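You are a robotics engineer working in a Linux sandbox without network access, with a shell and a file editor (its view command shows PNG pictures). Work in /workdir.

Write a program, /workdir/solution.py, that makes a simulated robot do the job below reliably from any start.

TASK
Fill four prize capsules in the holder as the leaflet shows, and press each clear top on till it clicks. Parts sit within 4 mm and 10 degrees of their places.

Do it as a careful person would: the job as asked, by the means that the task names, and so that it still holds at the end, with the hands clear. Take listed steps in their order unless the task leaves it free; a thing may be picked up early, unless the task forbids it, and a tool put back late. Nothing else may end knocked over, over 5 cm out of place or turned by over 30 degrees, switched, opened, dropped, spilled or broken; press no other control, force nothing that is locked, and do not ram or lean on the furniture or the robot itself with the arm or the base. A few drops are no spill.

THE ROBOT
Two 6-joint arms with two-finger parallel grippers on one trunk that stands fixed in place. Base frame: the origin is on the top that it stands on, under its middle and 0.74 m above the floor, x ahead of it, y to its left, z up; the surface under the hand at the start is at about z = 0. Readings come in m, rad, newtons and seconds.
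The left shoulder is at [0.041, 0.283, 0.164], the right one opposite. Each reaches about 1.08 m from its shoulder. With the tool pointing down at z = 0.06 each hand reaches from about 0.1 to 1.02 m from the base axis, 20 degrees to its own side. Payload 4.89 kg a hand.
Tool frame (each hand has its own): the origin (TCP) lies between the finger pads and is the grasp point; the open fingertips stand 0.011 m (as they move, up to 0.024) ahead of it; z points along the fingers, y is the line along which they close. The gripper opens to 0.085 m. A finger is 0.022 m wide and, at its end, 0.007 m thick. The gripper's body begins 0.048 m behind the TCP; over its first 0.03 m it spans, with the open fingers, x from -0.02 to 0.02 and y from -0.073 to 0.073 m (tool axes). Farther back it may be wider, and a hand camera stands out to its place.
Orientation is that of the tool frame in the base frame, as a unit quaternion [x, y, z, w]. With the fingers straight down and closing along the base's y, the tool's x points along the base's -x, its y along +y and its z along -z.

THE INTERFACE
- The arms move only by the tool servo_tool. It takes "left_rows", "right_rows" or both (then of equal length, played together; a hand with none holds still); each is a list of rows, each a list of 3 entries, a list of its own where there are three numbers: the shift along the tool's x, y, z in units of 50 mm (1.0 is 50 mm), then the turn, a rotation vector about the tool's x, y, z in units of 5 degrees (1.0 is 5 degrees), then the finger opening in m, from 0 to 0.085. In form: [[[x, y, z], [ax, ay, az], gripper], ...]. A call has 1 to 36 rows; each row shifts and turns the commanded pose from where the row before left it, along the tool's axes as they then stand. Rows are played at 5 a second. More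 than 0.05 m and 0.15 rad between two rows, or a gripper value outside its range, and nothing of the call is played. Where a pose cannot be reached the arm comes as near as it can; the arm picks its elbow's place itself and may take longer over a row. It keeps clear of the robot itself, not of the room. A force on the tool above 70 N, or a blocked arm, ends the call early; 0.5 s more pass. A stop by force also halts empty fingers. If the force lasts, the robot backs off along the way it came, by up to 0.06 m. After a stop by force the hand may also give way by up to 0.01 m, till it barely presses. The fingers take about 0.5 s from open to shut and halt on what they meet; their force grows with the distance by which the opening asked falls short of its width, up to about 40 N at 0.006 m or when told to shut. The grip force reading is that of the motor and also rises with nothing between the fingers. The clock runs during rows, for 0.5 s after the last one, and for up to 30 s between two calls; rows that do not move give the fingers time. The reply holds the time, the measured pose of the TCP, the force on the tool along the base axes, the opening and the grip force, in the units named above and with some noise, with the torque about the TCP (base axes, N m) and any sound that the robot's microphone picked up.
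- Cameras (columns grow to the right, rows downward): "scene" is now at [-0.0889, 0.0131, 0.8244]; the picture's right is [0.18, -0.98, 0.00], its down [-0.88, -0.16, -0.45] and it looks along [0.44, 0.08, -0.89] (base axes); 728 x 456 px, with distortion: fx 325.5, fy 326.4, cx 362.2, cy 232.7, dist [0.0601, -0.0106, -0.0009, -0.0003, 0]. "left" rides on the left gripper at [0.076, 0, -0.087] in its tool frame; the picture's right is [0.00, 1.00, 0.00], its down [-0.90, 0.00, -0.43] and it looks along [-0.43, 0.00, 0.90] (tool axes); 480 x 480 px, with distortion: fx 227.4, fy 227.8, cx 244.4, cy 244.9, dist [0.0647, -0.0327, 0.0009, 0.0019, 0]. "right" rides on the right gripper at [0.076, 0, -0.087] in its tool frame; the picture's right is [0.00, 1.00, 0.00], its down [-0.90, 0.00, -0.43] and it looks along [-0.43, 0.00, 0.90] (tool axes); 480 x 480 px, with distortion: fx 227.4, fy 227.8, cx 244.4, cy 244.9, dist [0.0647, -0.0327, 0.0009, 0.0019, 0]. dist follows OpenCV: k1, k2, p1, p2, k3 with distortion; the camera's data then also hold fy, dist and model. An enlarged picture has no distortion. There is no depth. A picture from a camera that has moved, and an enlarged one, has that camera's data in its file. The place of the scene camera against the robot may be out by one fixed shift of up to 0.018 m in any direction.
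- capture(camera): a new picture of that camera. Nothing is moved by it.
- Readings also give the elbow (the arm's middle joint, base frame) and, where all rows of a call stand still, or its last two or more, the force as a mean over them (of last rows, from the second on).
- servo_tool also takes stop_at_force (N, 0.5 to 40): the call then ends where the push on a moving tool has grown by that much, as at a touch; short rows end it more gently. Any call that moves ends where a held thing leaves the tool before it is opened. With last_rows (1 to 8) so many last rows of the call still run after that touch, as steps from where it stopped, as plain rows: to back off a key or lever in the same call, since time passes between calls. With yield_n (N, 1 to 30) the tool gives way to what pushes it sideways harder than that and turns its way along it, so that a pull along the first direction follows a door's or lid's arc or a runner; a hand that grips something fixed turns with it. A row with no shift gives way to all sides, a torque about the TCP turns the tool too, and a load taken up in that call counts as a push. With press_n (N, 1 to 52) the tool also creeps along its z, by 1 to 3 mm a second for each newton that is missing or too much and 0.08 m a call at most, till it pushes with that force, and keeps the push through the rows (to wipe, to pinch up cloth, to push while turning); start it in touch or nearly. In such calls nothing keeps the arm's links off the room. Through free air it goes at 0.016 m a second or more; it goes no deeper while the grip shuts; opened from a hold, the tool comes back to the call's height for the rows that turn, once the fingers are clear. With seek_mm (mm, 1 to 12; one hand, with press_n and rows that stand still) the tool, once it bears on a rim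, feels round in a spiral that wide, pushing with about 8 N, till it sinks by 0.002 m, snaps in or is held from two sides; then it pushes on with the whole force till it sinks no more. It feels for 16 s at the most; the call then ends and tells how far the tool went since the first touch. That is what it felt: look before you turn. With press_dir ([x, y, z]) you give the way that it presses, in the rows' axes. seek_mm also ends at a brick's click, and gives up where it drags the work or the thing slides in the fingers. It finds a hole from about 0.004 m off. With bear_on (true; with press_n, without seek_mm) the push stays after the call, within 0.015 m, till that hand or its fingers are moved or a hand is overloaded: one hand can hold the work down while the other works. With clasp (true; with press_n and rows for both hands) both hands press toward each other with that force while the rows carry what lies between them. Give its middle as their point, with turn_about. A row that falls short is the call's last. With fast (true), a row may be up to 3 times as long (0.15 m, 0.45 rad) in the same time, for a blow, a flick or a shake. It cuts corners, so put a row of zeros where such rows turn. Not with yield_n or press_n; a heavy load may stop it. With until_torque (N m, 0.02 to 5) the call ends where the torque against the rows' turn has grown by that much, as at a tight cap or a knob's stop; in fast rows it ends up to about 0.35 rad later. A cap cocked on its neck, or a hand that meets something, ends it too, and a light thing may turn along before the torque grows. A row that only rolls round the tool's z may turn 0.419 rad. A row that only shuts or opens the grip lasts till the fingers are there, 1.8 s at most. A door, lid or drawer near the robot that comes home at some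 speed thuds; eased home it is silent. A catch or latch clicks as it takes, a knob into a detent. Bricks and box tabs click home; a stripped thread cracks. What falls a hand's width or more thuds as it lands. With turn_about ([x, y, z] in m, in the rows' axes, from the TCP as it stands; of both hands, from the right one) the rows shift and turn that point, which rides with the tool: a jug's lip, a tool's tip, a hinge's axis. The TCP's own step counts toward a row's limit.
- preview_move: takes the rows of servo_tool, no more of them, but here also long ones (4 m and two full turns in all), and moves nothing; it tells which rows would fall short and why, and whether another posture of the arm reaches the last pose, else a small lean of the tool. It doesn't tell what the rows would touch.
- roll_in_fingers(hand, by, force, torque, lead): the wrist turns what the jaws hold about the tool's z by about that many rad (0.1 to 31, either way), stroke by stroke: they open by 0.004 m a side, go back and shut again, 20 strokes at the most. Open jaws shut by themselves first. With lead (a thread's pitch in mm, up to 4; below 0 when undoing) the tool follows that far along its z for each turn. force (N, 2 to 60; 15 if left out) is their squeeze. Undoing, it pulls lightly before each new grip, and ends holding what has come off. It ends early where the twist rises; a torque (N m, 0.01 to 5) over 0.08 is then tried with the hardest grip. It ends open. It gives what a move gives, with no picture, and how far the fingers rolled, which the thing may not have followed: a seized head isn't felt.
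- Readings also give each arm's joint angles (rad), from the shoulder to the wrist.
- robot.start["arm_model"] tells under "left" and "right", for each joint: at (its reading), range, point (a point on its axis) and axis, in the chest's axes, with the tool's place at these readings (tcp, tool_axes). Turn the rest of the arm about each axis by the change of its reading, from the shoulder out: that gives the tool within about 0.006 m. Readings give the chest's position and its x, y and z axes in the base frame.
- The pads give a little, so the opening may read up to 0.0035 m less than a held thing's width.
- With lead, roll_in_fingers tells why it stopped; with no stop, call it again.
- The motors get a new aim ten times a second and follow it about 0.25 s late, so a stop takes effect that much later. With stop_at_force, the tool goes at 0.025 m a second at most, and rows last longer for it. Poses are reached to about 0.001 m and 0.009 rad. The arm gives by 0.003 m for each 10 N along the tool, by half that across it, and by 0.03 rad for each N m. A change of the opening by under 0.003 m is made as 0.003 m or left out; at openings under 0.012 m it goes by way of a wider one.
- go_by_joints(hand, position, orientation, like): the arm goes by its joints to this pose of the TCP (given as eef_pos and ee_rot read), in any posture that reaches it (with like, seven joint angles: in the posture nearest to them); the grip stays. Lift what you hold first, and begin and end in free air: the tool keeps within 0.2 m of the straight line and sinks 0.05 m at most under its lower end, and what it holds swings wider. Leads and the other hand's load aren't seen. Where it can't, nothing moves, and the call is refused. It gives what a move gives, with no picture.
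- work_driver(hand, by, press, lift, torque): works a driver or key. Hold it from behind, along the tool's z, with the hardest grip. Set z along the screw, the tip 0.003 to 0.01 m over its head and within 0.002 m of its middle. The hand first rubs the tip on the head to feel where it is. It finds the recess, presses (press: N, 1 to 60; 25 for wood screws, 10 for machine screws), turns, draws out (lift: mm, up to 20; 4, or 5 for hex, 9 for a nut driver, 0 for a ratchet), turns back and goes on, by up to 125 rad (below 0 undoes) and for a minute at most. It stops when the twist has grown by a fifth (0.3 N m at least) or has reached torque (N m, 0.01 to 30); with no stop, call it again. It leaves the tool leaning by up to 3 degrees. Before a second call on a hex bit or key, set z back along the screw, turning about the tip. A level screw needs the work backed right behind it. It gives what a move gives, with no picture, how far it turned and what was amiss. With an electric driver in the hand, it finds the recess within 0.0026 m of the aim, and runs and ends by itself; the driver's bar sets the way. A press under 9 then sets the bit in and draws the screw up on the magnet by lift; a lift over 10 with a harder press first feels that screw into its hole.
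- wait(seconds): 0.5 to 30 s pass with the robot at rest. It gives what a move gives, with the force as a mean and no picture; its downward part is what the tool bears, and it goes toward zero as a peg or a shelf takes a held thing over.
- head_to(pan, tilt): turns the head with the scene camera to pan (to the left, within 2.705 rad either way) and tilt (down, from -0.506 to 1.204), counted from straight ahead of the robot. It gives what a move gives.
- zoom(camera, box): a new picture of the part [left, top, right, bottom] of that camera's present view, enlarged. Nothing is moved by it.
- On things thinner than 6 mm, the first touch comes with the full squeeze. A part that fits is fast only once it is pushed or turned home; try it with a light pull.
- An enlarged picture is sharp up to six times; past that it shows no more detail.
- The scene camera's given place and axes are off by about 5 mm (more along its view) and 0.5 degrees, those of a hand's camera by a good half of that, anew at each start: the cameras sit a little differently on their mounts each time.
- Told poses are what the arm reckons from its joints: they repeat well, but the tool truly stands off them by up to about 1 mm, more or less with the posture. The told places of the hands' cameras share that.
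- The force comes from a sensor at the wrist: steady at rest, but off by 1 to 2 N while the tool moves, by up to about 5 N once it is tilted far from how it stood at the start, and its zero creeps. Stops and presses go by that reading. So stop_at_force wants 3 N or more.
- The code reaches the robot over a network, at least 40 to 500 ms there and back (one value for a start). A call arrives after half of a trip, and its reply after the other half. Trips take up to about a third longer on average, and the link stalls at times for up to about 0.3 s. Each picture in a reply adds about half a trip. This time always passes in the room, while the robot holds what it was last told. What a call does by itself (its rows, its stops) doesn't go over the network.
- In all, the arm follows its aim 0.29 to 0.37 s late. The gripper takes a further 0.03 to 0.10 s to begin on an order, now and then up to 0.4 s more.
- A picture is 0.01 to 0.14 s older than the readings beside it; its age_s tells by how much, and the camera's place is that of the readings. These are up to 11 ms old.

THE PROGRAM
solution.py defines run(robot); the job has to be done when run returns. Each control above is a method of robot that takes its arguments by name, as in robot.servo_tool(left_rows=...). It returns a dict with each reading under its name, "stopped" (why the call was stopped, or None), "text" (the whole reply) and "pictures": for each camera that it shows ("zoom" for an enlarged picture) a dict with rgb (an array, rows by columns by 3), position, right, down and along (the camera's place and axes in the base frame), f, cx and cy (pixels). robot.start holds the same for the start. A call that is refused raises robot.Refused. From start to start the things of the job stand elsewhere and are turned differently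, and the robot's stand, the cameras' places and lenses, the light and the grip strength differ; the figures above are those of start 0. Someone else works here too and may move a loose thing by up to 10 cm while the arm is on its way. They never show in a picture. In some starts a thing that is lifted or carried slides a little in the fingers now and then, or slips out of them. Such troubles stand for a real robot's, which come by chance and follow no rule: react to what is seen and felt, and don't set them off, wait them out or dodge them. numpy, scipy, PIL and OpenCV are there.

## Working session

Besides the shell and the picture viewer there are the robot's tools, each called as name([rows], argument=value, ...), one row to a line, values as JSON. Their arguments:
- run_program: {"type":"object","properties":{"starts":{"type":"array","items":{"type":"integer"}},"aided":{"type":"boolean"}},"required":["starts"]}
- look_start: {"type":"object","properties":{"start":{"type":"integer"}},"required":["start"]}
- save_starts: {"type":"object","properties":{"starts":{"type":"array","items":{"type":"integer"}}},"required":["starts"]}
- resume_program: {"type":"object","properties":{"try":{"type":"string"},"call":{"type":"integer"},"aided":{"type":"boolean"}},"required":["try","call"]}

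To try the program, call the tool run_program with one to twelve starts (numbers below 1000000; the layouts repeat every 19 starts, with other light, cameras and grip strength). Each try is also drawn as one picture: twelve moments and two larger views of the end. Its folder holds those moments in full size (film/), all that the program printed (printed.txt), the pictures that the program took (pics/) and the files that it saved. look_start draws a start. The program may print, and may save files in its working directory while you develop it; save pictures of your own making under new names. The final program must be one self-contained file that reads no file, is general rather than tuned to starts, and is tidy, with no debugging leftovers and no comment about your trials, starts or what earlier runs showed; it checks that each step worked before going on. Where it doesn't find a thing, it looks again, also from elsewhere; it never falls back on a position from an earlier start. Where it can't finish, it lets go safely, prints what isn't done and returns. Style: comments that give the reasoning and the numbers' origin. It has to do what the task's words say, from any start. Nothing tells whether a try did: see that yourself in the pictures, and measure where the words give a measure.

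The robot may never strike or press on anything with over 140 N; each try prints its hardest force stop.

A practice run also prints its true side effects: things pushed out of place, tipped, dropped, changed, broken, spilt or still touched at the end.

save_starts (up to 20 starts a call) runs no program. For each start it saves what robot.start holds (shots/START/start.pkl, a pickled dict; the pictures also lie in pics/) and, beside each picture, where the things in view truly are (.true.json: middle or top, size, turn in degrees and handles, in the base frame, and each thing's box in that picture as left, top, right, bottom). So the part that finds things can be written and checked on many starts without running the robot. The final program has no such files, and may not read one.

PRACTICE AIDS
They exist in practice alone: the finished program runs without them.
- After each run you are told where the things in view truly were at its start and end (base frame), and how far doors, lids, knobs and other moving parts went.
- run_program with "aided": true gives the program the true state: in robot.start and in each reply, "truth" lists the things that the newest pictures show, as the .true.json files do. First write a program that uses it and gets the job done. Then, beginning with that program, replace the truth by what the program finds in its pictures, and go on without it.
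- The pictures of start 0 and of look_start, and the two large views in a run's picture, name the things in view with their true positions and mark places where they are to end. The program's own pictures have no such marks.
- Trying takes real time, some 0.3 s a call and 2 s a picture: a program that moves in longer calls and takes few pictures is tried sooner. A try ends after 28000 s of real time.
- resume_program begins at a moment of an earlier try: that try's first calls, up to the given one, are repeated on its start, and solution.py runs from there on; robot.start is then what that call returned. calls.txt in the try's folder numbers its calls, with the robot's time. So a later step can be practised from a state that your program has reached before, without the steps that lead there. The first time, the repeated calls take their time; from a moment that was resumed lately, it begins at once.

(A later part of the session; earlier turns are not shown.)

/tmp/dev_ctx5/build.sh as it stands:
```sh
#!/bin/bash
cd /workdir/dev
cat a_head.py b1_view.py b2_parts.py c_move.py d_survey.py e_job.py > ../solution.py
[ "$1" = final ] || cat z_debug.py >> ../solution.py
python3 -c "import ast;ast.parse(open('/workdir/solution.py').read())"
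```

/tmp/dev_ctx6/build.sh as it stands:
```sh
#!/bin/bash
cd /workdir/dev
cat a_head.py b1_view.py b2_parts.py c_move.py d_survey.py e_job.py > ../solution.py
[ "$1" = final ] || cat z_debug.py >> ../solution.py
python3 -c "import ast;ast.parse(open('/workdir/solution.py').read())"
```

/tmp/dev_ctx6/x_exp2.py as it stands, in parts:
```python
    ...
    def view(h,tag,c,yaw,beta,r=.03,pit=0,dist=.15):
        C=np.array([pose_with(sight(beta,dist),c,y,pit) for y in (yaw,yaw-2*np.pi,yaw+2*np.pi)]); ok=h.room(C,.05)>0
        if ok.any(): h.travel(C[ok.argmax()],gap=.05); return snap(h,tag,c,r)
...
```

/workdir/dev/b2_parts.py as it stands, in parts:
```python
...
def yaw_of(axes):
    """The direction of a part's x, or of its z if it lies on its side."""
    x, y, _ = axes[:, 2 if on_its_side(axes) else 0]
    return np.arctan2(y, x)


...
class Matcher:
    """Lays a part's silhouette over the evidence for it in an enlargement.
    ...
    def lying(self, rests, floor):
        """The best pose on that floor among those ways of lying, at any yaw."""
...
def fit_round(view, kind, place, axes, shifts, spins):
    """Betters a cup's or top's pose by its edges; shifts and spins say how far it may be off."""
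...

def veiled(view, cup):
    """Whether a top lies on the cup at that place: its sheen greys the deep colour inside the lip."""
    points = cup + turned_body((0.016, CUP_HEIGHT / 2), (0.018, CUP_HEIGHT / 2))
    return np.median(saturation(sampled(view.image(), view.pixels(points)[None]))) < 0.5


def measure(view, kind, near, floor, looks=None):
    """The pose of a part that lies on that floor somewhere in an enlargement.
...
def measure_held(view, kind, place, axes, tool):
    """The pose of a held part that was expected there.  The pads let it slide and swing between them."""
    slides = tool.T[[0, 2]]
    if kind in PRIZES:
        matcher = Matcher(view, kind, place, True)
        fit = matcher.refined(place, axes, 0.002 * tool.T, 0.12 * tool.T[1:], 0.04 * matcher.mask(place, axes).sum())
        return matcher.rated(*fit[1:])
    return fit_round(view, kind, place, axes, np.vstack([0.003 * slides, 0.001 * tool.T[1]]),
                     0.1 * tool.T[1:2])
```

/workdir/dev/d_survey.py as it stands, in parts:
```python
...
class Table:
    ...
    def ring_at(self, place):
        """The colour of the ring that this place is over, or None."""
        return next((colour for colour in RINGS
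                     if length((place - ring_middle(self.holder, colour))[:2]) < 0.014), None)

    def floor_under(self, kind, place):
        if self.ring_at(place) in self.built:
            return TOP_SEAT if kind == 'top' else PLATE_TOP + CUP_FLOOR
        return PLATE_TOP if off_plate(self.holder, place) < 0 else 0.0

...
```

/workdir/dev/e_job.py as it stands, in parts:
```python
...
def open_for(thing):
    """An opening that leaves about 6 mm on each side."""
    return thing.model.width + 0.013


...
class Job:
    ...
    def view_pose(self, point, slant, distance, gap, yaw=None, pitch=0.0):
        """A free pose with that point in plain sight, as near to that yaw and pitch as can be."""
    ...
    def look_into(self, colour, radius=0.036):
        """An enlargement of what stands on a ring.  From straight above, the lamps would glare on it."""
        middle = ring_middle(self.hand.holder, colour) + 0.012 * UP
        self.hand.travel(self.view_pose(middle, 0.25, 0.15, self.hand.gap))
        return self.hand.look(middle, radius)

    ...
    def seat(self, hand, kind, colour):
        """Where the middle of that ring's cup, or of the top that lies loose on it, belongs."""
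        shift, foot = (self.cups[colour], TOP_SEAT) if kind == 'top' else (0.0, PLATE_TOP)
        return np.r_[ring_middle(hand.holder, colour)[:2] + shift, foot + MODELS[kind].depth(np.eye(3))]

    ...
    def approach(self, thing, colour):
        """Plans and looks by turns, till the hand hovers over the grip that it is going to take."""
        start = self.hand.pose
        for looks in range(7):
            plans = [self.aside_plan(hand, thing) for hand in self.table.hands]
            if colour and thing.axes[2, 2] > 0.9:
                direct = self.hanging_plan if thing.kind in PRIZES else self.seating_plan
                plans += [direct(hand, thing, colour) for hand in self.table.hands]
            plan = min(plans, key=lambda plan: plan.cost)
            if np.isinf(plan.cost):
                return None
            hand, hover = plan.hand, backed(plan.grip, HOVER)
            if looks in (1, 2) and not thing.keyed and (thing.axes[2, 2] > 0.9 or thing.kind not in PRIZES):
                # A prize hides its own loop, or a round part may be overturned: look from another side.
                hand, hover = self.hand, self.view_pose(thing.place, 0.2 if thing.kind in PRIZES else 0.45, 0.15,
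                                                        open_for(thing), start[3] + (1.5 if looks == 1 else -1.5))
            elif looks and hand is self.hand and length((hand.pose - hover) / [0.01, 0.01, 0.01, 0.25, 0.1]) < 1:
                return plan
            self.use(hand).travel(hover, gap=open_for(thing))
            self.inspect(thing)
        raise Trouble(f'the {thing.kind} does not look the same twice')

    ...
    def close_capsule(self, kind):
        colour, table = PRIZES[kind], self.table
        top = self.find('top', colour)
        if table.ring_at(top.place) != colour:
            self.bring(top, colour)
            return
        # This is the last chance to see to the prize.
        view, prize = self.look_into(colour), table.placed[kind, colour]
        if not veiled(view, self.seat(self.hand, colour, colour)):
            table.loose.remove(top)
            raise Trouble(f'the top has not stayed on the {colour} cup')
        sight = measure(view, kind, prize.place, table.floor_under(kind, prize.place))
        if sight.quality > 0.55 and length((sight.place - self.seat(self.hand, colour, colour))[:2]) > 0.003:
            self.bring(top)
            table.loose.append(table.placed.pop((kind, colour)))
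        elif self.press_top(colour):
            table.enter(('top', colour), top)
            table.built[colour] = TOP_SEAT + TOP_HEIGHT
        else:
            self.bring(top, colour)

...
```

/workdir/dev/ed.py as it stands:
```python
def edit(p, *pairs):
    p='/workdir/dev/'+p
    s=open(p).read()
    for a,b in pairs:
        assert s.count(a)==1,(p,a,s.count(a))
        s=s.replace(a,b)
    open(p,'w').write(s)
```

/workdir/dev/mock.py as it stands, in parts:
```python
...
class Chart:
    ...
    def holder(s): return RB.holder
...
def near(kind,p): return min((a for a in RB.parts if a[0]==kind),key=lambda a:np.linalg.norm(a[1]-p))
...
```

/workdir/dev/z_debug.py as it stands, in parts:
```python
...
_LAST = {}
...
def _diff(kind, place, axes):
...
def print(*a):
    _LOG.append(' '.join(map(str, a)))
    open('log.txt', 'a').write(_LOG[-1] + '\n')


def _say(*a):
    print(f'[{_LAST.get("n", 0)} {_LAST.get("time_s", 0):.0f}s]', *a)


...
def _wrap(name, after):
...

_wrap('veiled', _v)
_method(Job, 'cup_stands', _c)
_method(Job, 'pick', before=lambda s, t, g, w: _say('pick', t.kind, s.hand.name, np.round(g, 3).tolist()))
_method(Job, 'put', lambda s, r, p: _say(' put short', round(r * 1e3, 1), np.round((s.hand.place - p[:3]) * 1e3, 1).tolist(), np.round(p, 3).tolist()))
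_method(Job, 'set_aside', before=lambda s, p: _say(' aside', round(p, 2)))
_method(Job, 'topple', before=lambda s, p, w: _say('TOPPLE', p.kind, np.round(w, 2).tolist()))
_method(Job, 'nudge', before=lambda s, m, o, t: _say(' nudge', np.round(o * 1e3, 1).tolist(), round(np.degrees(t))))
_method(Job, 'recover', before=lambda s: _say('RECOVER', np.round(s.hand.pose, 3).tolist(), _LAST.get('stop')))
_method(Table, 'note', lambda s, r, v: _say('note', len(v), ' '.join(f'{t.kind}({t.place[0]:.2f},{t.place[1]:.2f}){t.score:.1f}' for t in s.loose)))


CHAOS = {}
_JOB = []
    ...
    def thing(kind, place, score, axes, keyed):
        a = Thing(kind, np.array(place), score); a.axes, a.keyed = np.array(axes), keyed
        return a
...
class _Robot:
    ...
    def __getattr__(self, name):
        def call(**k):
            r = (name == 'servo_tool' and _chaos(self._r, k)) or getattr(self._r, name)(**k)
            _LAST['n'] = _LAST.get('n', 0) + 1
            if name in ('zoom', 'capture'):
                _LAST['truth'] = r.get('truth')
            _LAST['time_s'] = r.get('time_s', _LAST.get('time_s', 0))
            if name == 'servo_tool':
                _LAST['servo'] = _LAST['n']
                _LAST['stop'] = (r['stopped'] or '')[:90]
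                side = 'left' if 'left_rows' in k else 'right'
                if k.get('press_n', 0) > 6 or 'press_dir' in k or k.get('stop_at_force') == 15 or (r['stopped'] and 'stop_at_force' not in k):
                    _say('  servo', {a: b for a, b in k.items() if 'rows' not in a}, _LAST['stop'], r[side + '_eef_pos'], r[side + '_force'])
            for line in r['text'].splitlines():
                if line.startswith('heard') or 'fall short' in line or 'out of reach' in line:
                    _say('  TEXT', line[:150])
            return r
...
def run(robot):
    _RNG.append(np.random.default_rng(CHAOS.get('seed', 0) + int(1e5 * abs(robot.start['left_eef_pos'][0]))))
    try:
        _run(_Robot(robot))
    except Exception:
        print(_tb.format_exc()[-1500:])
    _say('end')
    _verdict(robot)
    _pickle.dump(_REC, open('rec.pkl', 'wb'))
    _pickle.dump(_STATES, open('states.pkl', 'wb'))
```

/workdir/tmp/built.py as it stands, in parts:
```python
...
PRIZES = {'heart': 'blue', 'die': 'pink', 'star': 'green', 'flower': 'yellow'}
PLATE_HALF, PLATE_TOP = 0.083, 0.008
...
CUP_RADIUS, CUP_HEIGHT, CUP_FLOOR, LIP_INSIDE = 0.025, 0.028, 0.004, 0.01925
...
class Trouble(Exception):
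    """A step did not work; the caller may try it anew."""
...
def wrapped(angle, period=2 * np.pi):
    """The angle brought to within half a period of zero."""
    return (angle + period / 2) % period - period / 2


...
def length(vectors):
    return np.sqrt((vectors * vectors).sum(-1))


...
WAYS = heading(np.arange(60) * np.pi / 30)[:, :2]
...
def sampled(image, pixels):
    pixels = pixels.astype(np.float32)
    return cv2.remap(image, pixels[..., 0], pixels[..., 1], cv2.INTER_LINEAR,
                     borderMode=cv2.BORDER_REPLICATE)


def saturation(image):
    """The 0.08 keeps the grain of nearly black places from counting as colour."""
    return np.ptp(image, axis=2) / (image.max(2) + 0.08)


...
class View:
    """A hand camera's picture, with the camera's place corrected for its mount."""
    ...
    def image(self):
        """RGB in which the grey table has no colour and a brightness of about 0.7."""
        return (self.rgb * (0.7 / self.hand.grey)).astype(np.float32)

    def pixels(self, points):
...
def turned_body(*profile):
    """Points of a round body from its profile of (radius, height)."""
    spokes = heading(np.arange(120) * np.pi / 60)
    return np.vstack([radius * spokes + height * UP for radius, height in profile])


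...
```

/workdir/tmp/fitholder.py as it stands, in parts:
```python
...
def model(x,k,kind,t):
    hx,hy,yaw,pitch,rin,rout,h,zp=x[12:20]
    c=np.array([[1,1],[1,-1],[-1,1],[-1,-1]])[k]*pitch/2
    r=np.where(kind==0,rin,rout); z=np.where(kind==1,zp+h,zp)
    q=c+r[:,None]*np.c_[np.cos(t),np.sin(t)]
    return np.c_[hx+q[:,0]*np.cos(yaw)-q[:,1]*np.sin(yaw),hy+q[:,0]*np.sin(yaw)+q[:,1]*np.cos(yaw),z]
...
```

View /workdir/tmp/a.png

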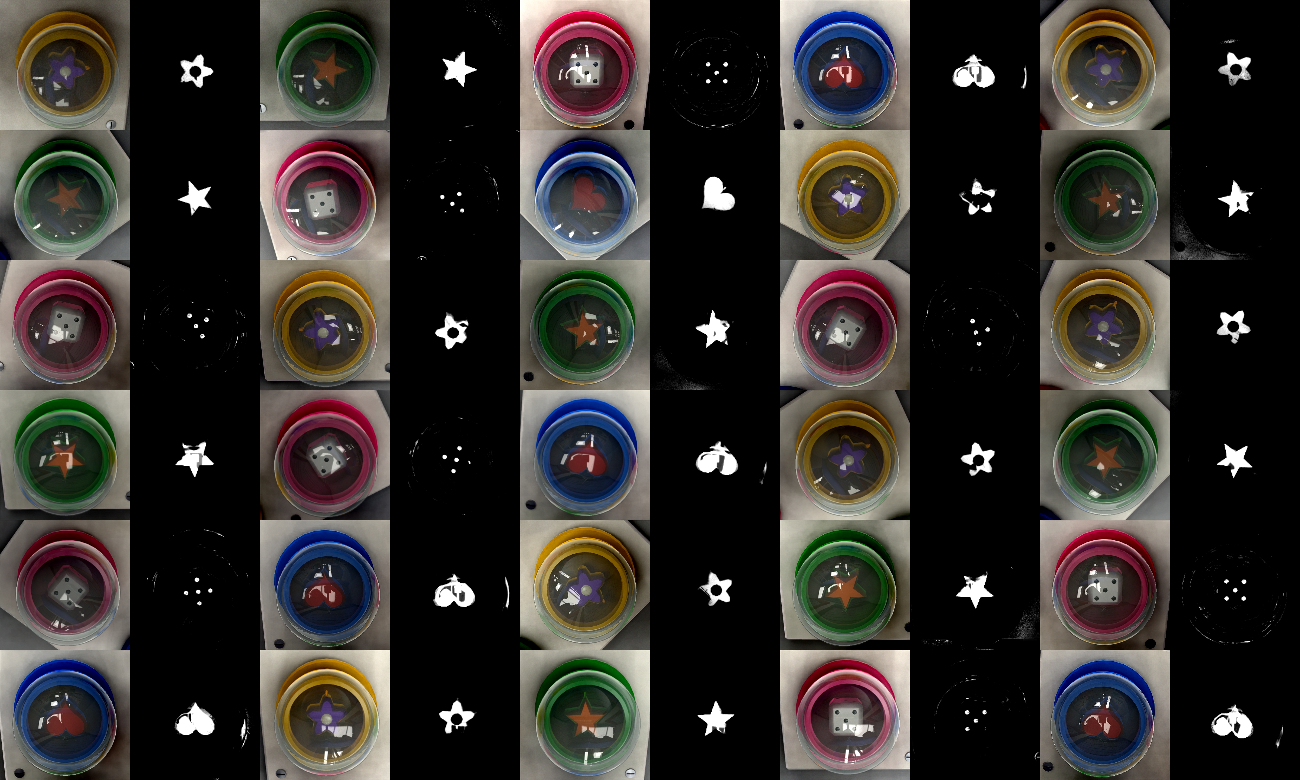

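```bash
cd /workdir/dev; cat > /tmp/e1.py <<'EOF'
from ed import edit
edit('b2_parts.py',
('''def veiled(view, cup):
    """Whether a top lies on the cup at that place: its sheen greys the deep colour inside the lip."""
    points = cup + turned_body((0.016, CUP_HEIGHT / 2), (0.018, CUP_HEIGHT / 2))
    return np.median(saturation(sampled(view.image(), view.pixels(points)[None]))) < 0.5
''','''def inside_lip(view, cup):
    """The colours just inside the lip of the cup at that place."""
    points = cup + turned_body((0.016, CUP_HEIGHT / 2), (0.018, CUP_HEIGHT / 2))
    return sampled(view.image(), view.pixels(points)[None])


def veiled(view, cup):
    """Whether a top lies on that cup: its sheen greys the deep colour inside the lip."""
    return np.median(saturation(inside_lip(view, cup))) < 0.5


def unveiled(view, cup):
    """The view without that sheen, which is nearly all that the cup shows of its weakest colour."""
    sheen = 0.9 * np.percentile(inside_lip(view, cup).min(2), 20)
    rgb = (view.rgb - sheen * view.hand.grey / 0.7).clip(0) / (1 - sheen / 0.9)
    return View(dict(view.picture, rgb=rgb), view.hand)
'''),
('''    return fit_round(view, kind, place, axes, np.vstack([0.003 * slides, 0.001 * tool.T[1]]),
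                     0.1 * tool.T[1:2])''','''    # Edges catch from about 3 mm off, so the fit also starts from round about; to count, that must do clearly better.
    near, *others = [fit_round(view, kind, start, axes, np.vstack([0.003 * slides, 0.001 * tool.T[1]]),
                               0.1 * tool.T[1:2]) for start in [place, *(place + 0.004 * WAYS[::10] @ slides)]]
    best = max(others, key=lambda sight: sight.quality)
    return best if best.quality > near.quality + 0.1 else near'''))
edit('e_job.py',
("""                hand, hover = self.hand, self.view_pose(thing.place, 0.2 if thing.kind in PRIZES else 0.45, 0.15,
                                                        open_for(thing), start[3] + (1.5 if looks == 1 else -1.5))
""","""                with contextlib.suppress(Trouble):      # close to the arm's base there may be no other
                    hand, hover = self.hand, self.view_pose(thing.place, 0.2 if thing.kind in PRIZES else 0.45, 0.15,
                                                            open_for(thing), start[3] + (1.5 if looks == 1 else -1.5))
"""),
("""        view, prize = self.look_into(colour), table.placed[kind, colour]
        if not veiled(view, self.seat(self.hand, colour, colour)):
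            table.loose.remove(top)
            raise Trouble(f'the top has not stayed on the {colour} cup')
        sight = measure(view, kind, prize.place, table.floor_under(kind, prize.place))
        if sight.quality > 0.55 and length((sight.place - self.seat(self.hand, colour, colour))[:2]) > 0.003:
""","""        view, prize, cup = self.look_into(colour), table.placed[kind, colour], self.seat(self.hand, colour, colour)
        if not veiled(view, cup):
            table.loose.remove(top)
            raise Trouble(f'the top has not stayed on the {colour} cup')
        sight = Matcher(unveiled(view, cup), kind, prize.place, True).lying([prize.axes], PLATE_TOP + CUP_FLOOR)
        turn = wrapped(self.hand.holder[2] - yaw_of(sight.axes), prize.model.period)
        if sight.quality > 0.35 and (length((sight.place - cup)[:2]) > 0.0032 or abs(turn) > np.radians(7)):
"""))
edit('z_debug.py',
("_wrap('veiled', _v)\n","""_wrap('veiled', _v)


def _u(r, view, cup):
    colour = _JOB[0].table.ring_at(cup); kind = next(k for k, c in PRIZES.items() if c == colour); prize = _JOB[0].table.placed[kind, colour]
    s = Matcher(r, kind, prize.place, True).lying([prize.axes], PLATE_TOP + CUP_FLOOR)
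    _say(' under', kind, f'q {s.quality:.2f} off {length((s.place - cup)[:2]) * 1e3:.1f} turn {np.degrees(wrapped(view.hand.holder[2] - yaw_of(s.axes), prize.model.period)):.0f}', _diff(kind, s.place, s.axes))


_wrap('unveiled', _u)
"""))
EOF
PYTHONPATH=. python3 /tmp/e1.py; ./build.sh; cat resume.py; python3 resume.py 048_start103 | tail -c 600; python3 resume.py 048_start104 | tail -c 300
```

```text
"""resume.py RUN [CALL]: lists the saved states, or appends one to solution.py"""
import sys,pickle
S=pickle.load(open(f'/workdir/runs/{sys.argv[1]}/states.pkl','rb'))
if len(sys.argv)<3:
    print(' '.join(f"{n}:{len(s['placed'])}" for n,s in S.items()))
else:
    open('/workdir/solution.py','a').write('\nRESUME.append('+repr(S[int(sys.argv[2])]).replace('np.float64','').replace('np.True_','True').replace('np.False_','False').replace('np.float32','')+')\n')
54:0 72:0 74:1 92:1 94:2 111:2 128:2 130:3 188:3 190:4 214:4 236:5 259:5 271:6 293:6 295:7 320:7 332:8 351:8 370:8 380:9 404:9 421:9 430:10 437:10 455:10 465:11 471:11 548:11 627:11 706:11 783:11 860:11 937:11 1018:11 1098:11 1177:11 1257:11 1336:11 1415:11 1494:11 1573:11 1652:11 1729:11 1808:11 1887:11 1964:11
7:3 143:3 169:3 186:3 188:4 210:4 232:5 254:5 266:6 280:6 298:6 322:6 334:7 356:7 368:8 385:8 402:8 411:9 428:9 437:10 444:10 461:10 480:10 489:11 495:11 577:11 655:11 733:11 811:11 889:11 967:11 1045:11 1123:11 1201:11 1279:11 1357:11 1435:11 1513:11 1591:11 1673:11 1751:11 1829:11 1907:11 1989:11
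```

```bash
cd /workdir/dev; python3 resume.py 048_start103 430
```

```text
(no output)
```

resume_program(try="048_start103", call=430, aided=true)

```text
start 103: the program ran to its end; ended at 885 s after 111 calls; force stops 0; side effects: none; picture: runs/049_start103/film.png
truly, at the start (base frame, m): capsule cup middle [0.343, 0.021, 0.014], turned 48.0 degrees; dice prize middle [0.179, 0.119, 0.009], turned 175.0 degrees; capsule cup middle [0.258, 0.314, 0.014], turned -37.0 degrees; heart prize middle [0.362, -0.253, 0.008], turned 47.0 degrees; capsule cup middle [0.351, 0.114, 0.014], turned -2.0 degrees; flower prize middle [0.382, 0.223, 0.008], turned 168.0 degrees; capsule cup middle [0.269, 0.126, 0.014], turned -161.0 degrees; star prize middle [0.356, -0.146, 0.008], turned 65.0 degrees; capsule top middle [0.096, -0.003, 0.014], turned 41.0 degrees; capsule top middle [0.185, -0.408, 0.014], turned -1.0 degrees; capsule top middle [0.329, -0.403, 0.014], turned 121.0 degrees; capsule top middle [0.075, -0.177, 0.014], turned 85.0 degrees; leaflet middle [0.512, -0.094, 0.133], turned -90.0 degrees; twine reel middle [0.57, -0.53, 0.03], turned -100.0 degrees
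truly, at the end (base frame, m): capsule cup middle [0.198, -0.008, 0.022], turned 52.0 degrees; dice prize middle [0.198, -0.009, 0.021], turned -90.0 degrees; capsule cup middle [0.199, -0.092, 0.022], turned -67.0 degrees; heart prize middle [0.198, -0.092, 0.02], turned -87.0 degrees; capsule cup middle [0.282, -0.008, 0.022], turned -36.0 degrees; flower prize middle [0.283, -0.007, 0.02], turned -88.0 degrees; capsule cup middle [0.282, -0.092, 0.022], turned -162.0 degrees; star prize middle [0.283, -0.091, 0.02], turned -88.0 degrees; capsule top middle [0.282, -0.008, 0.044], turned 41.0 degrees; capsule top middle [0.199, -0.092, 0.044], turned 30.0 degrees; capsule top middle [0.198, -0.008, 0.044], turned 141.0 degrees; capsule top middle [0.282, -0.092, 0.044], turned 84.0 degrees; case cover middle [0.342, 0.638, 0.058], turned -90.0 degrees; twine reel middle [0.57, -0.53, 0.03], turned -100.0 degrees; twine reel middle [0.57, 0.43, 0.03], turned -180.0 degrees; taper insert middle [0.325, 0.9, 0.008], turned -90.0 degrees
```

```bash
cd /workdir; cut -c1-150 runs/049_start103/log.txt | head -50
```

```text
[434 716s]  lie top r [0.184, -0.409, 0.013] q 0.72 err [-1.3, -0.5, -0.0] tilt 0/0
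[437 719s]  lie top r [0.184, -0.408, 0.013] q 0.75 err [-0.6, -0.5, -0.0] tilt 0/0
[440 721s]  lie top r [0.184, -0.408, 0.013] q 0.70 err [-1.0, -0.4, -0.0] tilt 0/0
[440 721s] pick top right [0.188, -0.407, 0.025, -2.793, -0.6]
[448 736s]  held top q 0.73 moved [1.5, -0.7, -1.4] err [1.1, 0.6, 0.9] tilt 1/0 | exp err [-0.6, -0.7, 0.6] tilt 0/0 gap 0.0509 16.7
[448 736s]  aside -0.6
[453 747s]  put short 0.9 [0.4, 0.5, 0.6] [0.26, -0.262, 0.025, -2.443, -0.6]
[458 754s]  lie top r [0.258, -0.263, 0.014] q 0.93 err [-0.0, 0.6, 0.0] tilt 0/0
[458 754s] pick top right [0.258, -0.263, 0.023, -2.443, 0.0]
[464 765s]  held top q 0.95 moved [-0.0, -0.0, -0.3] err [0.1, 0.4, 0.3] tilt 1/0 | exp err [0.2, 0.4, -0.0] tilt 0/0 gap 0.0509 16.6
[466 767s]   servo {} stopped in row 5 (right hand): the held thing left the tool; the commanded pose is now the [0.2389, -0.177, 0.0644] [-0.1, 0.4, 
Trying again: the part slipped out of the fingers.
[466 767s] RECOVER [0.239, -0.177, 0.064, -2.325, -0.002] stopped in row 5 (right hand): the held thing left the tool; the commanded pose is now the
[470 771s] note 1 top(0.26,-0.26)1.1 top(0.33,-0.40)0.9
[473 775s]  lie top r [0.329, -0.403, 0.014] q 0.89 err [-0.4, -0.1, 0.0] tilt 0/0
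[473 775s] pick top right [0.329, -0.403, 0.023, -2.269, 0.0]
[479 786s]  held top q 0.95 moved [0.2, -0.3, -0.3] err [-0.6, 0.0, -0.0] tilt 0/0 | exp err [-0.5, -0.3, -0.3] tilt 0/0 gap 0.0509 16.6
[482 794s]  held top q 0.87 moved [-0.2, 0.5, -0.2] err [0.2, 0.1, 0.2] tilt 1/0 | exp err [-0.2, 0.5, -0.0] tilt 0/0 gap 0.0509 16.0
[485 799s]  put short 0.8 [-0.4, -0.6, -0.1] [0.198, -0.007, 0.055, -1.92, 0.0]
[490 805s]  veil True [0.04 0.1  0.17]
[490 805s]  under die q 0.71 off 0.8 turn 1 err [0.1, 0.2, -0.0] yaw -1 tilt 0/0
[495 813s]   servo {'press_n': 15}  [0.1991, -0.0073, 0.0807] [-2.9, -2.8, 13.9]
[495 813s]   TEXT heard: snap
[499 818s]  lie top r [0.264, -0.265, 0.013] q 0.88 err [-0.2, 0.4, -0.0] tilt 0/0
[499 818s] pick top right [0.264, -0.265, 0.023, -1.92, 0.0]
[505 830s]  held top q 0.93 moved [-0.3, 0.0, -0.2] err [-0.1, 0.3, 0.2] tilt 0/0 | exp err [-0.1, 0.5, -0.0] tilt 0/0 gap 0.0504 16.5
[507 832s]   servo {} stopped in row 5 (right hand): the held thing left the tool; the commanded pose is now the [0.2294, -0.1743, 0.0649] [0.2, 0.0, 
Trying again: the part slipped out of the fingers.
[507 832s] RECOVER [0.229, -0.174, 0.065, -1.92, 0.0] stopped in row 5 (right hand): the held thing left the tool; the commanded pose is now the
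[511 836s] note 1 top(0.26,-0.22)1.1
[514 839s]  lie top r [0.259, -0.223, 0.014] q 0.87 err [-0.5, -0.6, 0.0] tilt 0/0
[514 839s] pick top right [0.259, -0.223, 0.023, -1.92, 0.0]
[520 850s]  held top q 0.92 moved [-0.1, 0.3, -0.4] err [-0.3, 0.3, -0.1] tilt 0/0 | exp err [-0.6, 0.5, -0.5] tilt 0/0 gap 0.0504 17.6
[523 854s]  held top q 0.95 moved [0.3, -0.1, -0.1] err [-0.4, 0.2, 0.3] tilt 0/0 | exp err [-0.4, -0.1, 0.2] tilt 0/0 gap 0.0504 17.0
[526 859s]  put short 0.6 [0.4, -0.5, -0.1] [0.199, -0.093, 0.055, -1.92, 0.0]
[531 865s]  veil True [0.02 0.08 0.14]
[531 865s]  under heart q 0.82 off 0.6 turn 2 err [-0.0, 0.6, -0.0] yaw -5 tilt 0/0
[536 873s]   servo {'press_n': 15}  [0.1992, -0.0917, 0.0805] [-3.5, -0.7, 16.2]
[536 873s]   TEXT heard: snap
All four capsules are filled and closed.
[540 884s] end
[0 0s] VERDICT h 0.0 3, d 1.4 0, s 1.0 2, f 1.0 2
```

```bash
cd /workdir/dev; cat > /tmp/e1.py <<'EOF'
from ed import edit
edit('z_debug.py',
("""        def call(**k):
""","""        def call(**k):
            _LAST['made'] = _LAST.get('made', 0) + 1
            if _LAST['made'] > CHAOS.get('cap', 900):
                raise RuntimeError('call cap')
"""),("print(_tb.format_exc()[-1500:])","print(_tb.format_exc()[-1500:] if _LAST['made'] <= CHAOS.get('cap', 900) else 'CAP')"))
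EOF
PYTHONPATH=. python3 /tmp/e1.py; ./build.sh
```

```text
(no output)
```

run_program(starts=[104,111,112,113,114,115,116,117,118,120], aided=true)

```text
start 104: the program ran to its end; ended at 766 s after 501 calls; force stops 0; side effects: none; picture: runs/050_start104/film.png
truly, at the start (base frame, m): capsule cup middle [0.096, 0.054, 0.014], turned -147.0 degrees; dice prize middle [0.371, -0.236, 0.009], turned -158.0 degrees; capsule cup middle [0.228, -0.158, 0.014], turned -80.0 degrees; heart prize middle [0.132, -0.108, 0.008], turned -31.0 degrees; capsule cup middle [0.31, -0.165, 0.014], turned -88.0 degrees; flower prize middle [0.39, -0.124, 0.008], turned 153.0 degrees; capsule cup middle [0.272, 0.338, 0.014], turned 42.0 degrees; star prize middle [0.159, 0.08, 0.008], turned -174.0 degrees; capsule top middle [0.172, -0.351, 0.014], turned -137.0 degrees; capsule top middle [0.29, -0.342, 0.014], turned -176.0 degrees; capsule top middle [0.368, -0.321, 0.014], turned -161.0 degrees; capsule top middle [0.081, -0.21, 0.014], turned -9.0 degrees; leaflet middle [0.534, -0.021, 0.133], turned -90.0 degrees; twine reel middle [0.57, 0.43, 0.03], turned 180.0 degrees; twine reel middle [0.57, -0.53, 0.03], turned -100.0 degrees
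truly, at the end (base frame, m): capsule cup middle [0.199, -0.008, 0.022], turned -149.0 degrees; dice prize middle [0.199, -0.01, 0.021], turned -91.0 degrees; capsule cup middle [0.198, -0.092, 0.022], turned -79.0 degrees; heart prize middle [0.198, -0.092, 0.02], turned -87.0 degrees; capsule cup middle [0.282, -0.008, 0.022], turned -88.0 degrees; flower prize middle [0.283, -0.007, 0.02], turned -90.0 degrees; capsule cup middle [0.282, -0.092, 0.022], turned 13.0 degrees; star prize middle [0.283, -0.093, 0.02], turned -89.0 degrees; capsule top middle [0.199, -0.008, 0.044], turned -78.0 degrees; capsule top middle [0.198, -0.092, 0.044], turned -177.0 degrees; capsule top middle [0.282, -0.092, 0.044], turned -152.0 degrees; capsule top middle [0.282, -0.008, 0.044], turned 1.0 degrees; case cover middle [0.342, 0.638, 0.058], turned -90.0 degrees; twine reel middle [0.56, 0.54, 0.03], turned -140.0 degrees; twine reel middle [0.57, -0.53, 0.03], turned -100.0 degrees; twine reel middle [0.57, 0.43, 0.03], turned 180.0 degrees

start 111: the program ran to its end; ended at 1076 s after 901 calls; force stops 0; side effects: none; picture: runs/050_start111/film.png
truly, at the start (base frame, m): capsule cup middle [0.31, 0.29, 0.014], turned 133.0 degrees; dice prize middle [0.305, 0.032, 0.009], turned 4.0 degrees; capsule cup middle [0.414, 0.062, 0.014], turned -64.0 degrees; heart prize middle [0.365, -0.217, 0.008], turned 8.0 degrees; capsule cup middle [0.197, 0.141, 0.014], turned 157.0 degrees; flower prize middle [0.296, 0.216, 0.008], turned 71.0 degrees; capsule cup middle [0.106, 0.004, 0.014], turned -172.0 degrees; capsule top middle [0.403, -0.134, 0.014], turned -52.0 degrees; capsule top middle [0.258, -0.215, 0.014], turned -120.0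 degrees; capsule top middle [0.356, -0.47, 0.014], turned 167.0 degrees; capsule top middle [0.115, -0.274, 0.014], turned 171.0 degrees; leaflet middle [0.585, -0.116, 0.133], turned -89.0 degrees; twine reel middle [0.62, -0.58, 0.03], turned -100.0 degrees; twine reel middle [0.62, 0.38, 0.03], turned 180.0 degrees
truly, at the end (base frame, m): capsule cup middle [0.31, 0.29, 0.014], turned 133.0 degrees; dice prize middle [0.305, 0.032, 0.009], turned 4.0 degrees; capsule cup middle [0.414, 0.062, 0.014], turned -64.0 degrees; heart prize middle [0.365, -0.217, 0.008], turned 8.0 degrees; capsule cup middle [0.197, 0.141, 0.014], turned 157.0 degrees; flower prize middle [0.296, 0.216, 0.008], turned 71.0 degrees; capsule cup middle [0.106, 0.004, 0.014], turned -172.0 degrees; star prize middle [0.208, -0.485, 0.008], turned 134.0 degrees; capsule top middle [0.403, -0.134, 0.014], turned -52.0 degrees; capsule top middle [0.258, -0.215, 0.014], turned -120.0 degrees; capsule top middle [0.356, -0.47, 0.014], turned 167.0 degrees; capsule top middle [0.115, -0.274, 0.014], turned 171.0 degrees; leaflet middle [0.585, -0.116, 0.133], turned -89.0 degrees; twine reel middle [0.62, -0.58, 0.03], turned -100.0 degrees

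start 112: the program ran to its end; ended at 901 s after 536 calls; force stops 0; side effects: none; picture: runs/050_start112/film.png
truly, at the start (base frame, m): capsule cup middle [0.149, 0.22, 0.014], turned -150.0 degrees; dice prize middle [0.407, 0.319, 0.009], turned 14.0 degrees; capsule cup middle [0.285, 0.215, 0.014], turned 95.0 degrees; heart prize middle [0.215, -0.036, 0.008], turned -130.0 degrees; capsule cup middle [0.369, 0.22, 0.014], turned 156.0 degrees; flower prize middle [0.422, 0.125, 0.008], turned -23.0 degrees; star prize middle [0.389, -0.063, 0.008], turned 77.0 degrees; capsule top middle [0.092, -0.019, 0.014], turned -21.0 degrees; capsule top middle [0.114, -0.131, 0.014], turned 37.0 degrees; capsule top middle [0.321, -0.021, 0.014], turned 179.0 degrees; capsule top middle [0.404, -0.164, 0.014], turned -154.0 degrees; leaflet middle [0.582, 0.084, 0.133], turned -90.0 degrees; twine reel middle [0.62, 0.58, 0.03], turned 180.0 degrees; twine reel middle [0.61, 0.69, 0.03], turned -140.0 degrees; case cover middle [0.392, 0.788, 0.058], turned -90.0 degrees
truly, at the end (base frame, m): capsule cup middle [0.249, 0.142, 0.022], turned 177.0 degrees; dice prize middle [0.25, 0.143, 0.021], turned -90.0 degrees; capsule cup middle [0.249, 0.058, 0.022], turned 94.0 degrees; heart prize middle [0.248, 0.058, 0.02], turned -90.0 degrees; capsule cup middle [0.332, 0.141, 0.022], turned 178.0 degrees; flower prize middle [0.334, 0.143, 0.02], turned -89.0 degrees; capsule cup middle [0.332, 0.058, 0.022], turned 31.0 degrees; star prize middle [0.333, 0.06, 0.02], turned -90.0 degrees; capsule top middle [0.249, 0.142, 0.044], turned -92.0 degrees; capsule top middle [0.249, 0.058, 0.044], turned 36.0 degrees; capsule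 top middle [0.332, 0.141, 0.044], turned 178.0 degrees; capsule top middle [0.332, 0.058, 0.044], turned -94.0 degrees; case cover middle [0.392, 0.788, 0.058], turned -90.0 degrees; drip board middle [0.251, 0.81, 0.003], turned -90.0 degrees; twine reel middle [0.62, 0.58, 0.03], turned 180.0 degrees; large flower middle [0.19, -0.89, 0.018], turned -39.0 degrees

start 113: the program ran to its end; ended at 1144 s after 901 calls; force stops 0; side effects: none; picture: runs/050_start113/film.png
truly, at the start (base frame, m): capsule cup middle [0.144, 0.022, 0.014], turned -95.0 degrees; capsule cup middle [0.361, 0.165, 0.014], turned 156.0 degrees; heart prize middle [0.119, -0.076, 0.008], turned -27.0 degrees; capsule cup middle [0.423, 0.059, 0.014], turned -163.0 degrees; flower prize middle [0.293, 0.351, 0.008], turned -129.0 degrees; capsule cup middle [0.46, 0.361, 0.014], turned -99.0 degrees; star prize middle [0.357, -0.303, 0.008], turned 60.0 degrees; capsule top middle [0.274, -0.355, 0.014], turned 43.0 degrees; capsule top middle [0.151, -0.215, 0.014], turned -135.0 degrees; capsule top middle [0.405, -0.107, 0.014], turned -137.0 degrees; capsule top middle [0.226, -0.069, 0.014], turned 16.0 degrees; leaflet middle [0.581, 0.053, 0.133], turned -91.0 degrees; twine reel middle [0.62, -0.43, 0.03], turned -100.0 degrees; twine reel middle [0.62, 0.53, 0.03], turned 180.0 degrees
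truly, at the end (base frame, m): capsule cup middle [0.248, 0.091, 0.022], turned -95.0 degrees; dice prize middle [0.104, 0.321, 0.009], turned -119.0 degrees; capsule cup middle [0.248, 0.008, 0.022], turned 155.0 degrees; heart prize middle [0.248, 0.008, 0.02], turned -92.0 degrees; capsule cup middle [0.332, 0.092, 0.022], turned -163.0 degrees; flower prize middle [0.293, 0.351, 0.008], turned -129.0 degrees; capsule cup middle [0.332, 0.008, 0.022], turned -100.0 degrees; star prize middle [0.357, -0.303, 0.008], turned 60.0 degrees; capsule top middle [0.274, -0.355, 0.014], turned 43.0 degrees; capsule top middle [0.151, -0.215, 0.014], turned -135.0 degrees; capsule top middle [0.405, -0.107, 0.014], turned -137.0 degrees; capsule top middle [0.226, -0.069, 0.014], turned 16.0 degrees; leaflet middle [0.581, 0.053, 0.133], turned -91.0 degrees; case cover middle [0.392, 0.738, 0.058], turned -90.0 degrees; drip board middle [0.251, 0.76, 0.003], turned -90.0 degrees; twine reel middle [0.61, 0.64, 0.03], turned -140.0 degrees

start 114: the program ran to its end; ended at 827 s after 448 calls; force stops 0; side effects: none; picture: runs/050_start114/film.png
truly, at the start (base frame, m): capsule cup middle [0.014, 0.16, 0.014], turned 38.0 degrees; dice prize middle [0.258, 0.254, 0.009], turned 103.0 degrees; capsule cup middle [0.251, 0.148, 0.014], turned -159.0 degrees; heart prize middle [0.346, -0.197, 0.008], turned 144.0 degrees; capsule cup middle [0.326, 0.294, 0.014], turned -175.0 degrees; flower prize middle [0.159, 0.264, 0.008], turned 149.0 degrees; capsule cup middle [0.368, 0.214, 0.014], turned -165.0 degrees; star prize middle [0.296, -0.173, 0.008], turned 168.0 degrees; capsule top middle [0.363, 0.094, 0.014], turned 176.0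 degrees; capsule top middle [0.149, -0.266, 0.014], turned -32.0 degrees; capsule top middle [0.216, -0.165, 0.014], turned 127.0 degrees; capsule top middle [0.285, -0.273, 0.014], turned 176.0 degrees; leaflet middle [0.525, 0.01, 0.133], turned -91.0 degrees; twine reel middle [0.57, -0.48, 0.03], turned -100.0 degrees; twine reel middle [0.57, 0.48, 0.03], turned -180.0 degrees
truly, at the end (base frame, m): capsule cup middle [0.198, 0.042, 0.022], turned 39.0 degrees; dice prize middle [0.199, 0.042, 0.021], turned -90.0 degrees; capsule cup middle [0.198, -0.042, 0.022], turned -168.0 degrees; heart prize middle [0.198, -0.042, 0.02], turned -89.0 degrees; capsule cup middle [0.282, 0.042, 0.022], turned -172.0 degrees; flower prize middle [0.283, 0.041, 0.02], turned -90.0 degrees; capsule cup middle [0.282, -0.042, 0.022], turned -166.0 degrees; star prize middle [0.283, -0.042, 0.02], turned -91.0 degrees; capsule top middle [0.282, 0.042, 0.044], turned 176.0 degrees; capsule top middle [0.198, 0.042, 0.044], turned -32.0 degrees; capsule top middle [0.282, -0.042, 0.044], turned 128.0 degrees; capsule top middle [0.198, -0.042, 0.044], turned 176.0 degrees; case cover middle [0.342, 0.688, 0.058], turned -90.0 degrees; twine reel middle [0.56, 0.59, 0.03], turned -140.0 degrees; twine reel middle [0.57, 0.48, 0.03], turned -180.0 degrees; twine reel middle [0.57, -0.48, 0.03], turned -100.0 degrees

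start 115: the program ran to its end; ended at 720 s after 455 calls; force stops 0; side effects: none; picture: runs/050_start115/film.png
truly, at the start (base frame, m): capsule cup middle [0.408, 0.008, 0.014], turned 20.0 degrees; dice prize middle [0.251, 0.13, 0.009], turned 166.0 degrees; capsule cup middle [0.292, 0.227, 0.014], turned -166.0 degrees; heart prize middle [0.237, -0.171, 0.008], turned -74.0 degrees; capsule cup middle [0.398, -0.123, 0.014], turned -33.0 degrees; flower prize middle [0.168, -0.006, 0.008], turned 58.0 degrees; capsule cup middle [0.267, 0.071, 0.014], turned -169.0 degrees; star prize middle [0.305, -0.227, 0.008], turned -124.0 degrees; capsule top middle [0.148, 0.089, 0.014], turned 81.0 degrees; capsule top middle [0.24, -0.26, 0.014], turned -114.0 degrees; capsule top middle [0.382, -0.293, 0.014], turned 42.0 degrees; leaflet middle [0.584, -0.082, 0.133], turned -92.0 degrees; twine reel middle [0.62, -0.53, 0.03], turned -100.0 degrees; twine reel middle [0.62, 0.43, 0.03], turned -180.0 degrees
truly, at the end (base frame, m): capsule cup middle [0.248, -0.008, 0.022], turned 21.0 degrees; dice prize middle [0.247, -0.007, 0.021], turned -90.0 degrees; capsule cup middle [0.248, -0.092, 0.022], turned -168.0 degrees; heart prize middle [0.248, -0.092, 0.02], turned -91.0 degrees; capsule cup middle [0.332, -0.008, 0.022], turned -33.0 degrees; flower prize middle [0.333, -0.007, 0.02], turned -90.0 degrees; capsule cup middle [0.332, -0.092, 0.022], turned -170.0 degrees; star prize middle [0.334, -0.091, 0.02], turned -90.0 degrees; capsule top middle [0.332, -0.008, 0.044], turned 61.0 degrees; capsule top middle [0.248, -0.008, 0.044], turned 110.0 degrees; capsule top middle [0.332, -0.092, 0.044], turned -114.0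 degrees; capsule top middle [0.248, -0.092, 0.044], turned 42.0 degrees; case cover middle [0.392, 0.638, 0.058], turned -90.0 degrees; twine reel middle [0.62, -0.53, 0.03], turned -100.0 degrees

start 116: the program ran to its end; ended at 868 s after 498 calls; force stops 0; side effects: none; picture: runs/050_start116/film.png
truly, at the start (base frame, m): capsule cup middle [0.216, 0.116, 0.014], turned -112.0 degrees; dice prize middle [0.053, -0.076, 0.009], turned -115.0 degrees; capsule cup middle [0.133, 0.248, 0.014], turned 101.0 degrees; heart prize middle [0.206, -0.266, 0.008], turned -17.0 degrees; capsule cup middle [0.304, 0.184, 0.014], turned 59.0 degrees; flower prize middle [0.149, 0.132, 0.008], turned 51.0 degrees; capsule cup middle [0.337, 0.331, 0.014], turned -172.0 degrees; star prize middle [0.254, -0.1, 0.008], turned 29.0 degrees; capsule top middle [0.384, -0.311, 0.014], turned 148.0 degrees; capsule top middle [0.052, -0.132, 0.014], turned -99.0 degrees; capsule top middle [0.311, -0.2, 0.014], turned 53.0 degrees; capsule top middle [0.059, -0.226, 0.014], turned -125.0 degrees; leaflet middle [0.485, 0.017, 0.133], turned -88.0 degrees; twine reel middle [0.52, 0.48, 0.03], turned -180.0 degrees; twine reel middle [0.52, -0.48, 0.03], turned -100.0 degrees
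truly, at the end (base frame, m): capsule cup middle [0.148, 0.042, 0.022], turned -112.0 degrees; dice prize middle [0.148, 0.043, 0.021], turned -91.0 degrees; capsule cup middle [0.148, -0.041, 0.022], turned 29.0 degrees; heart prize middle [0.148, -0.041, 0.02], turned -88.0 degrees; capsule cup middle [0.233, 0.042, 0.022], turned 58.0 degrees; flower prize middle [0.234, 0.041, 0.02], turned -91.0 degrees; capsule cup middle [0.232, -0.042, 0.022], turned -172.0 degrees; star prize middle [0.236, -0.044, 0.02], turned -90.0 degrees; capsule top middle [0.148, -0.041, 0.044], turned 167.0 degrees; capsule top middle [0.233, 0.042, 0.044], turned -99.0 degrees; capsule top middle [0.232, -0.042, 0.044], turned 52.0 degrees; capsule top middle [0.148, 0.042, 0.044], turned -76.0 degrees; case cover middle [0.292, 0.688, 0.058], turned -90.0 degrees; twine reel middle [0.51, 0.59, 0.03], turned -140.0 degrees; twine reel middle [0.52, -0.48, 0.03], turned -100.0 degrees

start 117: the program ran to its end; ended at 704 s after 420 calls; force stops 0; side effects: none; picture: runs/050_start117/film.png
truly, at the start (base frame, m): capsule cup middle [0.395, 0.407, 0.014], turned 124.0 degrees; dice prize middle [0.292, -0.045, 0.009], turned -151.0 degrees; capsule cup middle [0.135, 0.232, 0.014], turned 149.0 degrees; heart prize middle [0.431, -0.128, 0.008], turned -64.0 degrees; capsule cup middle [0.164, 0.033, 0.014], turned 13.0 degrees; capsule cup middle [0.418, 0.095, 0.014], turned -144.0 degrees; star prize middle [0.392, -0.018, 0.008], turned -9.0 degrees; capsule top middle [0.179, -0.099, 0.014], turned 154.0 degrees; capsule top middle [0.376, -0.261, 0.014], turned -129.0 degrees; capsule top middle [0.343, -0.121, 0.014], turned -174.0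 degrees; capsule top middle [0.014, -0.111, 0.014], turned -171.0 degrees; twine reel middle [0.62, 0.53, 0.03], turned 180.0 degrees; twine reel middle [0.62, -0.43, 0.03], turned -100.0 degrees; leaflet middle [0.585, 0.082, 0.133], turned -89.0 degrees; twine reel middle [0.61, 0.64, 0.03], turned -140.0 degrees
truly, at the end (base frame, m): capsule cup middle [0.248, 0.092, 0.022], turned 123.0 degrees; dice prize middle [0.249, 0.093, 0.021], turned -91.0 degrees; capsule cup middle [0.249, 0.008, 0.022], turned 148.0 degrees; heart prize middle [0.248, 0.008, 0.02], turned -92.0 degrees; capsule cup middle [0.332, 0.092, 0.022], turned 11.0 degrees; flower prize middle [0.335, 0.092, 0.02], turned -92.0 degrees; capsule cup middle [0.332, 0.008, 0.022], turned -154.0 degrees; star prize middle [0.333, 0.008, 0.02], turned -90.0 degrees; capsule top middle [0.332, 0.008, 0.044], turned 154.0 degrees; capsule top middle [0.249, 0.008, 0.044], turned -179.0 degrees; capsule top middle [0.332, 0.092, 0.044], turned -174.0 degrees; capsule top middle [0.248, 0.092, 0.044], turned 138.0 degrees; case cover middle [0.392, 0.738, 0.058], turned -90.0 degrees; twine reel middle [0.61, 0.64, 0.03], turned -140.0 degrees

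start 118: the program ran to its end; ended at 647 s after 442 calls; force stops 0; side effects: none; picture: runs/050_start118/film.png
truly, at the start (base frame, m): capsule cup middle [0.183, 0.156, 0.014], turned -159.0 degrees; dice prize middle [0.421, -0.012, 0.009], turned 134.0 degrees; capsule cup middle [0.297, 0.431, 0.014], turned 140.0 degrees; heart prize middle [0.1, -0.167, 0.008], turned -133.0 degrees; capsule cup middle [0.186, 0.029, 0.014], turned 117.0 degrees; flower prize middle [0.399, 0.117, 0.008], turned 49.0 degrees; capsule cup middle [0.237, 0.305, 0.014], turned 70.0 degrees; star prize middle [0.395, 0.056, 0.008], turned -27.0 degrees; capsule top middle [0.351, -0.233, 0.014], turned 142.0 degrees; capsule top middle [0.216, -0.187, 0.014], turned -22.0 degrees; capsule top middle [0.397, -0.107, 0.014], turned 122.0 degrees; capsule top middle [0.191, -0.075, 0.014], turned 153.0 degrees; leaflet middle [0.57, 0.106, 0.133], turned -86.0 degrees; twine reel middle [0.62, -0.38, 0.03], turned -100.0 degrees
truly, at the end (base frame, m): capsule cup middle [0.248, 0.142, 0.022], turned -159.0 degrees; dice prize middle [0.248, 0.143, 0.021], turned -90.0 degrees; capsule cup middle [0.248, 0.058, 0.022], turned 129.0 degrees; heart prize middle [0.247, 0.059, 0.02], turned -90.0 degrees; capsule cup middle [0.332, 0.142, 0.022], turned 116.0 degrees; flower prize middle [0.333, 0.14, 0.02], turned -89.0 degrees; capsule cup middle [0.332, 0.058, 0.022], turned 51.0 degrees; star prize middle [0.333, 0.059, 0.02], turned -89.0 degrees; capsule top middle [0.248, 0.058, 0.044], turned 143.0 degrees; capsule top middle [0.248, 0.142, 0.044], turned -22.0 degrees; capsule top middle [0.332, 0.058, 0.044], turned 122.0 degrees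; capsule top middle [0.332, 0.142, 0.044], turned 172.0 degrees; case cover middle [0.392, 0.788, 0.058], turned -90.0 degrees; drip board middle [0.251, 0.81, 0.003], turned -90.0 degrees; twine reel middle [0.62, 0.58, 0.03], turned -180.0 degrees; twine reel middle [0.61, 0.69, 0.03], turned -140.0 degrees

start 120: the program ran to its end; ended at 725 s after 477 calls; force stops 0; side effects: none; picture: runs/050_start120/film.png
truly, at the start (base frame, m): capsule cup middle [0.254, 0.293, 0.014], turned -11.0 degrees; dice prize middle [0.398, -0.003, 0.009], turned -44.0 degrees; capsule cup middle [0.413, 0.13, 0.014], turned 61.0 degrees; capsule cup middle [0.463, 0.275, 0.014], turned 21.0 degrees; flower prize middle [0.144, 0.229, 0.008], turned -106.0 degrees; capsule cup middle [0.24, 0.128, 0.014], turned -10.0 degrees; star prize middle [0.453, -0.122, 0.008], turned -70.0 degrees; capsule top middle [0.379, -0.156, 0.014], turned 6.0 degrees; capsule top middle [0.223, -0.315, 0.014], turned 44.0 degrees; capsule top middle [0.402, -0.283, 0.014], turned -118.0 degrees; capsule top middle [0.266, -0.204, 0.014], turned -21.0 degrees; leaflet middle [0.586, -0.019, 0.133], turned -91.0 degrees; twine reel middle [0.62, -0.48, 0.03], turned -100.0 degrees
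truly, at the end (base frame, m): capsule cup middle [0.248, 0.042, 0.022], turned -13.0 degrees; dice prize middle [0.249, 0.042, 0.021], turned -90.0 degrees; capsule cup middle [0.248, -0.042, 0.022], turned 53.0 degrees; heart prize middle [0.248, -0.042, 0.02], turned -88.0 degrees; capsule cup middle [0.332, 0.042, 0.022], turned 21.0 degrees; flower prize middle [0.333, 0.042, 0.02], turned -90.0 degrees; capsule cup middle [0.333, -0.042, 0.022], turned -32.0 degrees; star prize middle [0.333, -0.042, 0.02], turned -89.0 degrees; capsule top middle [0.332, 0.042, 0.044], turned 8.0 degrees; capsule top middle [0.248, 0.042, 0.044], turned 44.0 degrees; capsule top middle [0.248, -0.042, 0.044], turned -117.0 degrees; capsule top middle [0.333, -0.042, 0.044], turned -21.0 degrees; case cover middle [0.392, 0.688, 0.058], turned -90.0 degrees; twine reel middle [0.61, 0.59, 0.03], turned -140.0 degrees
```

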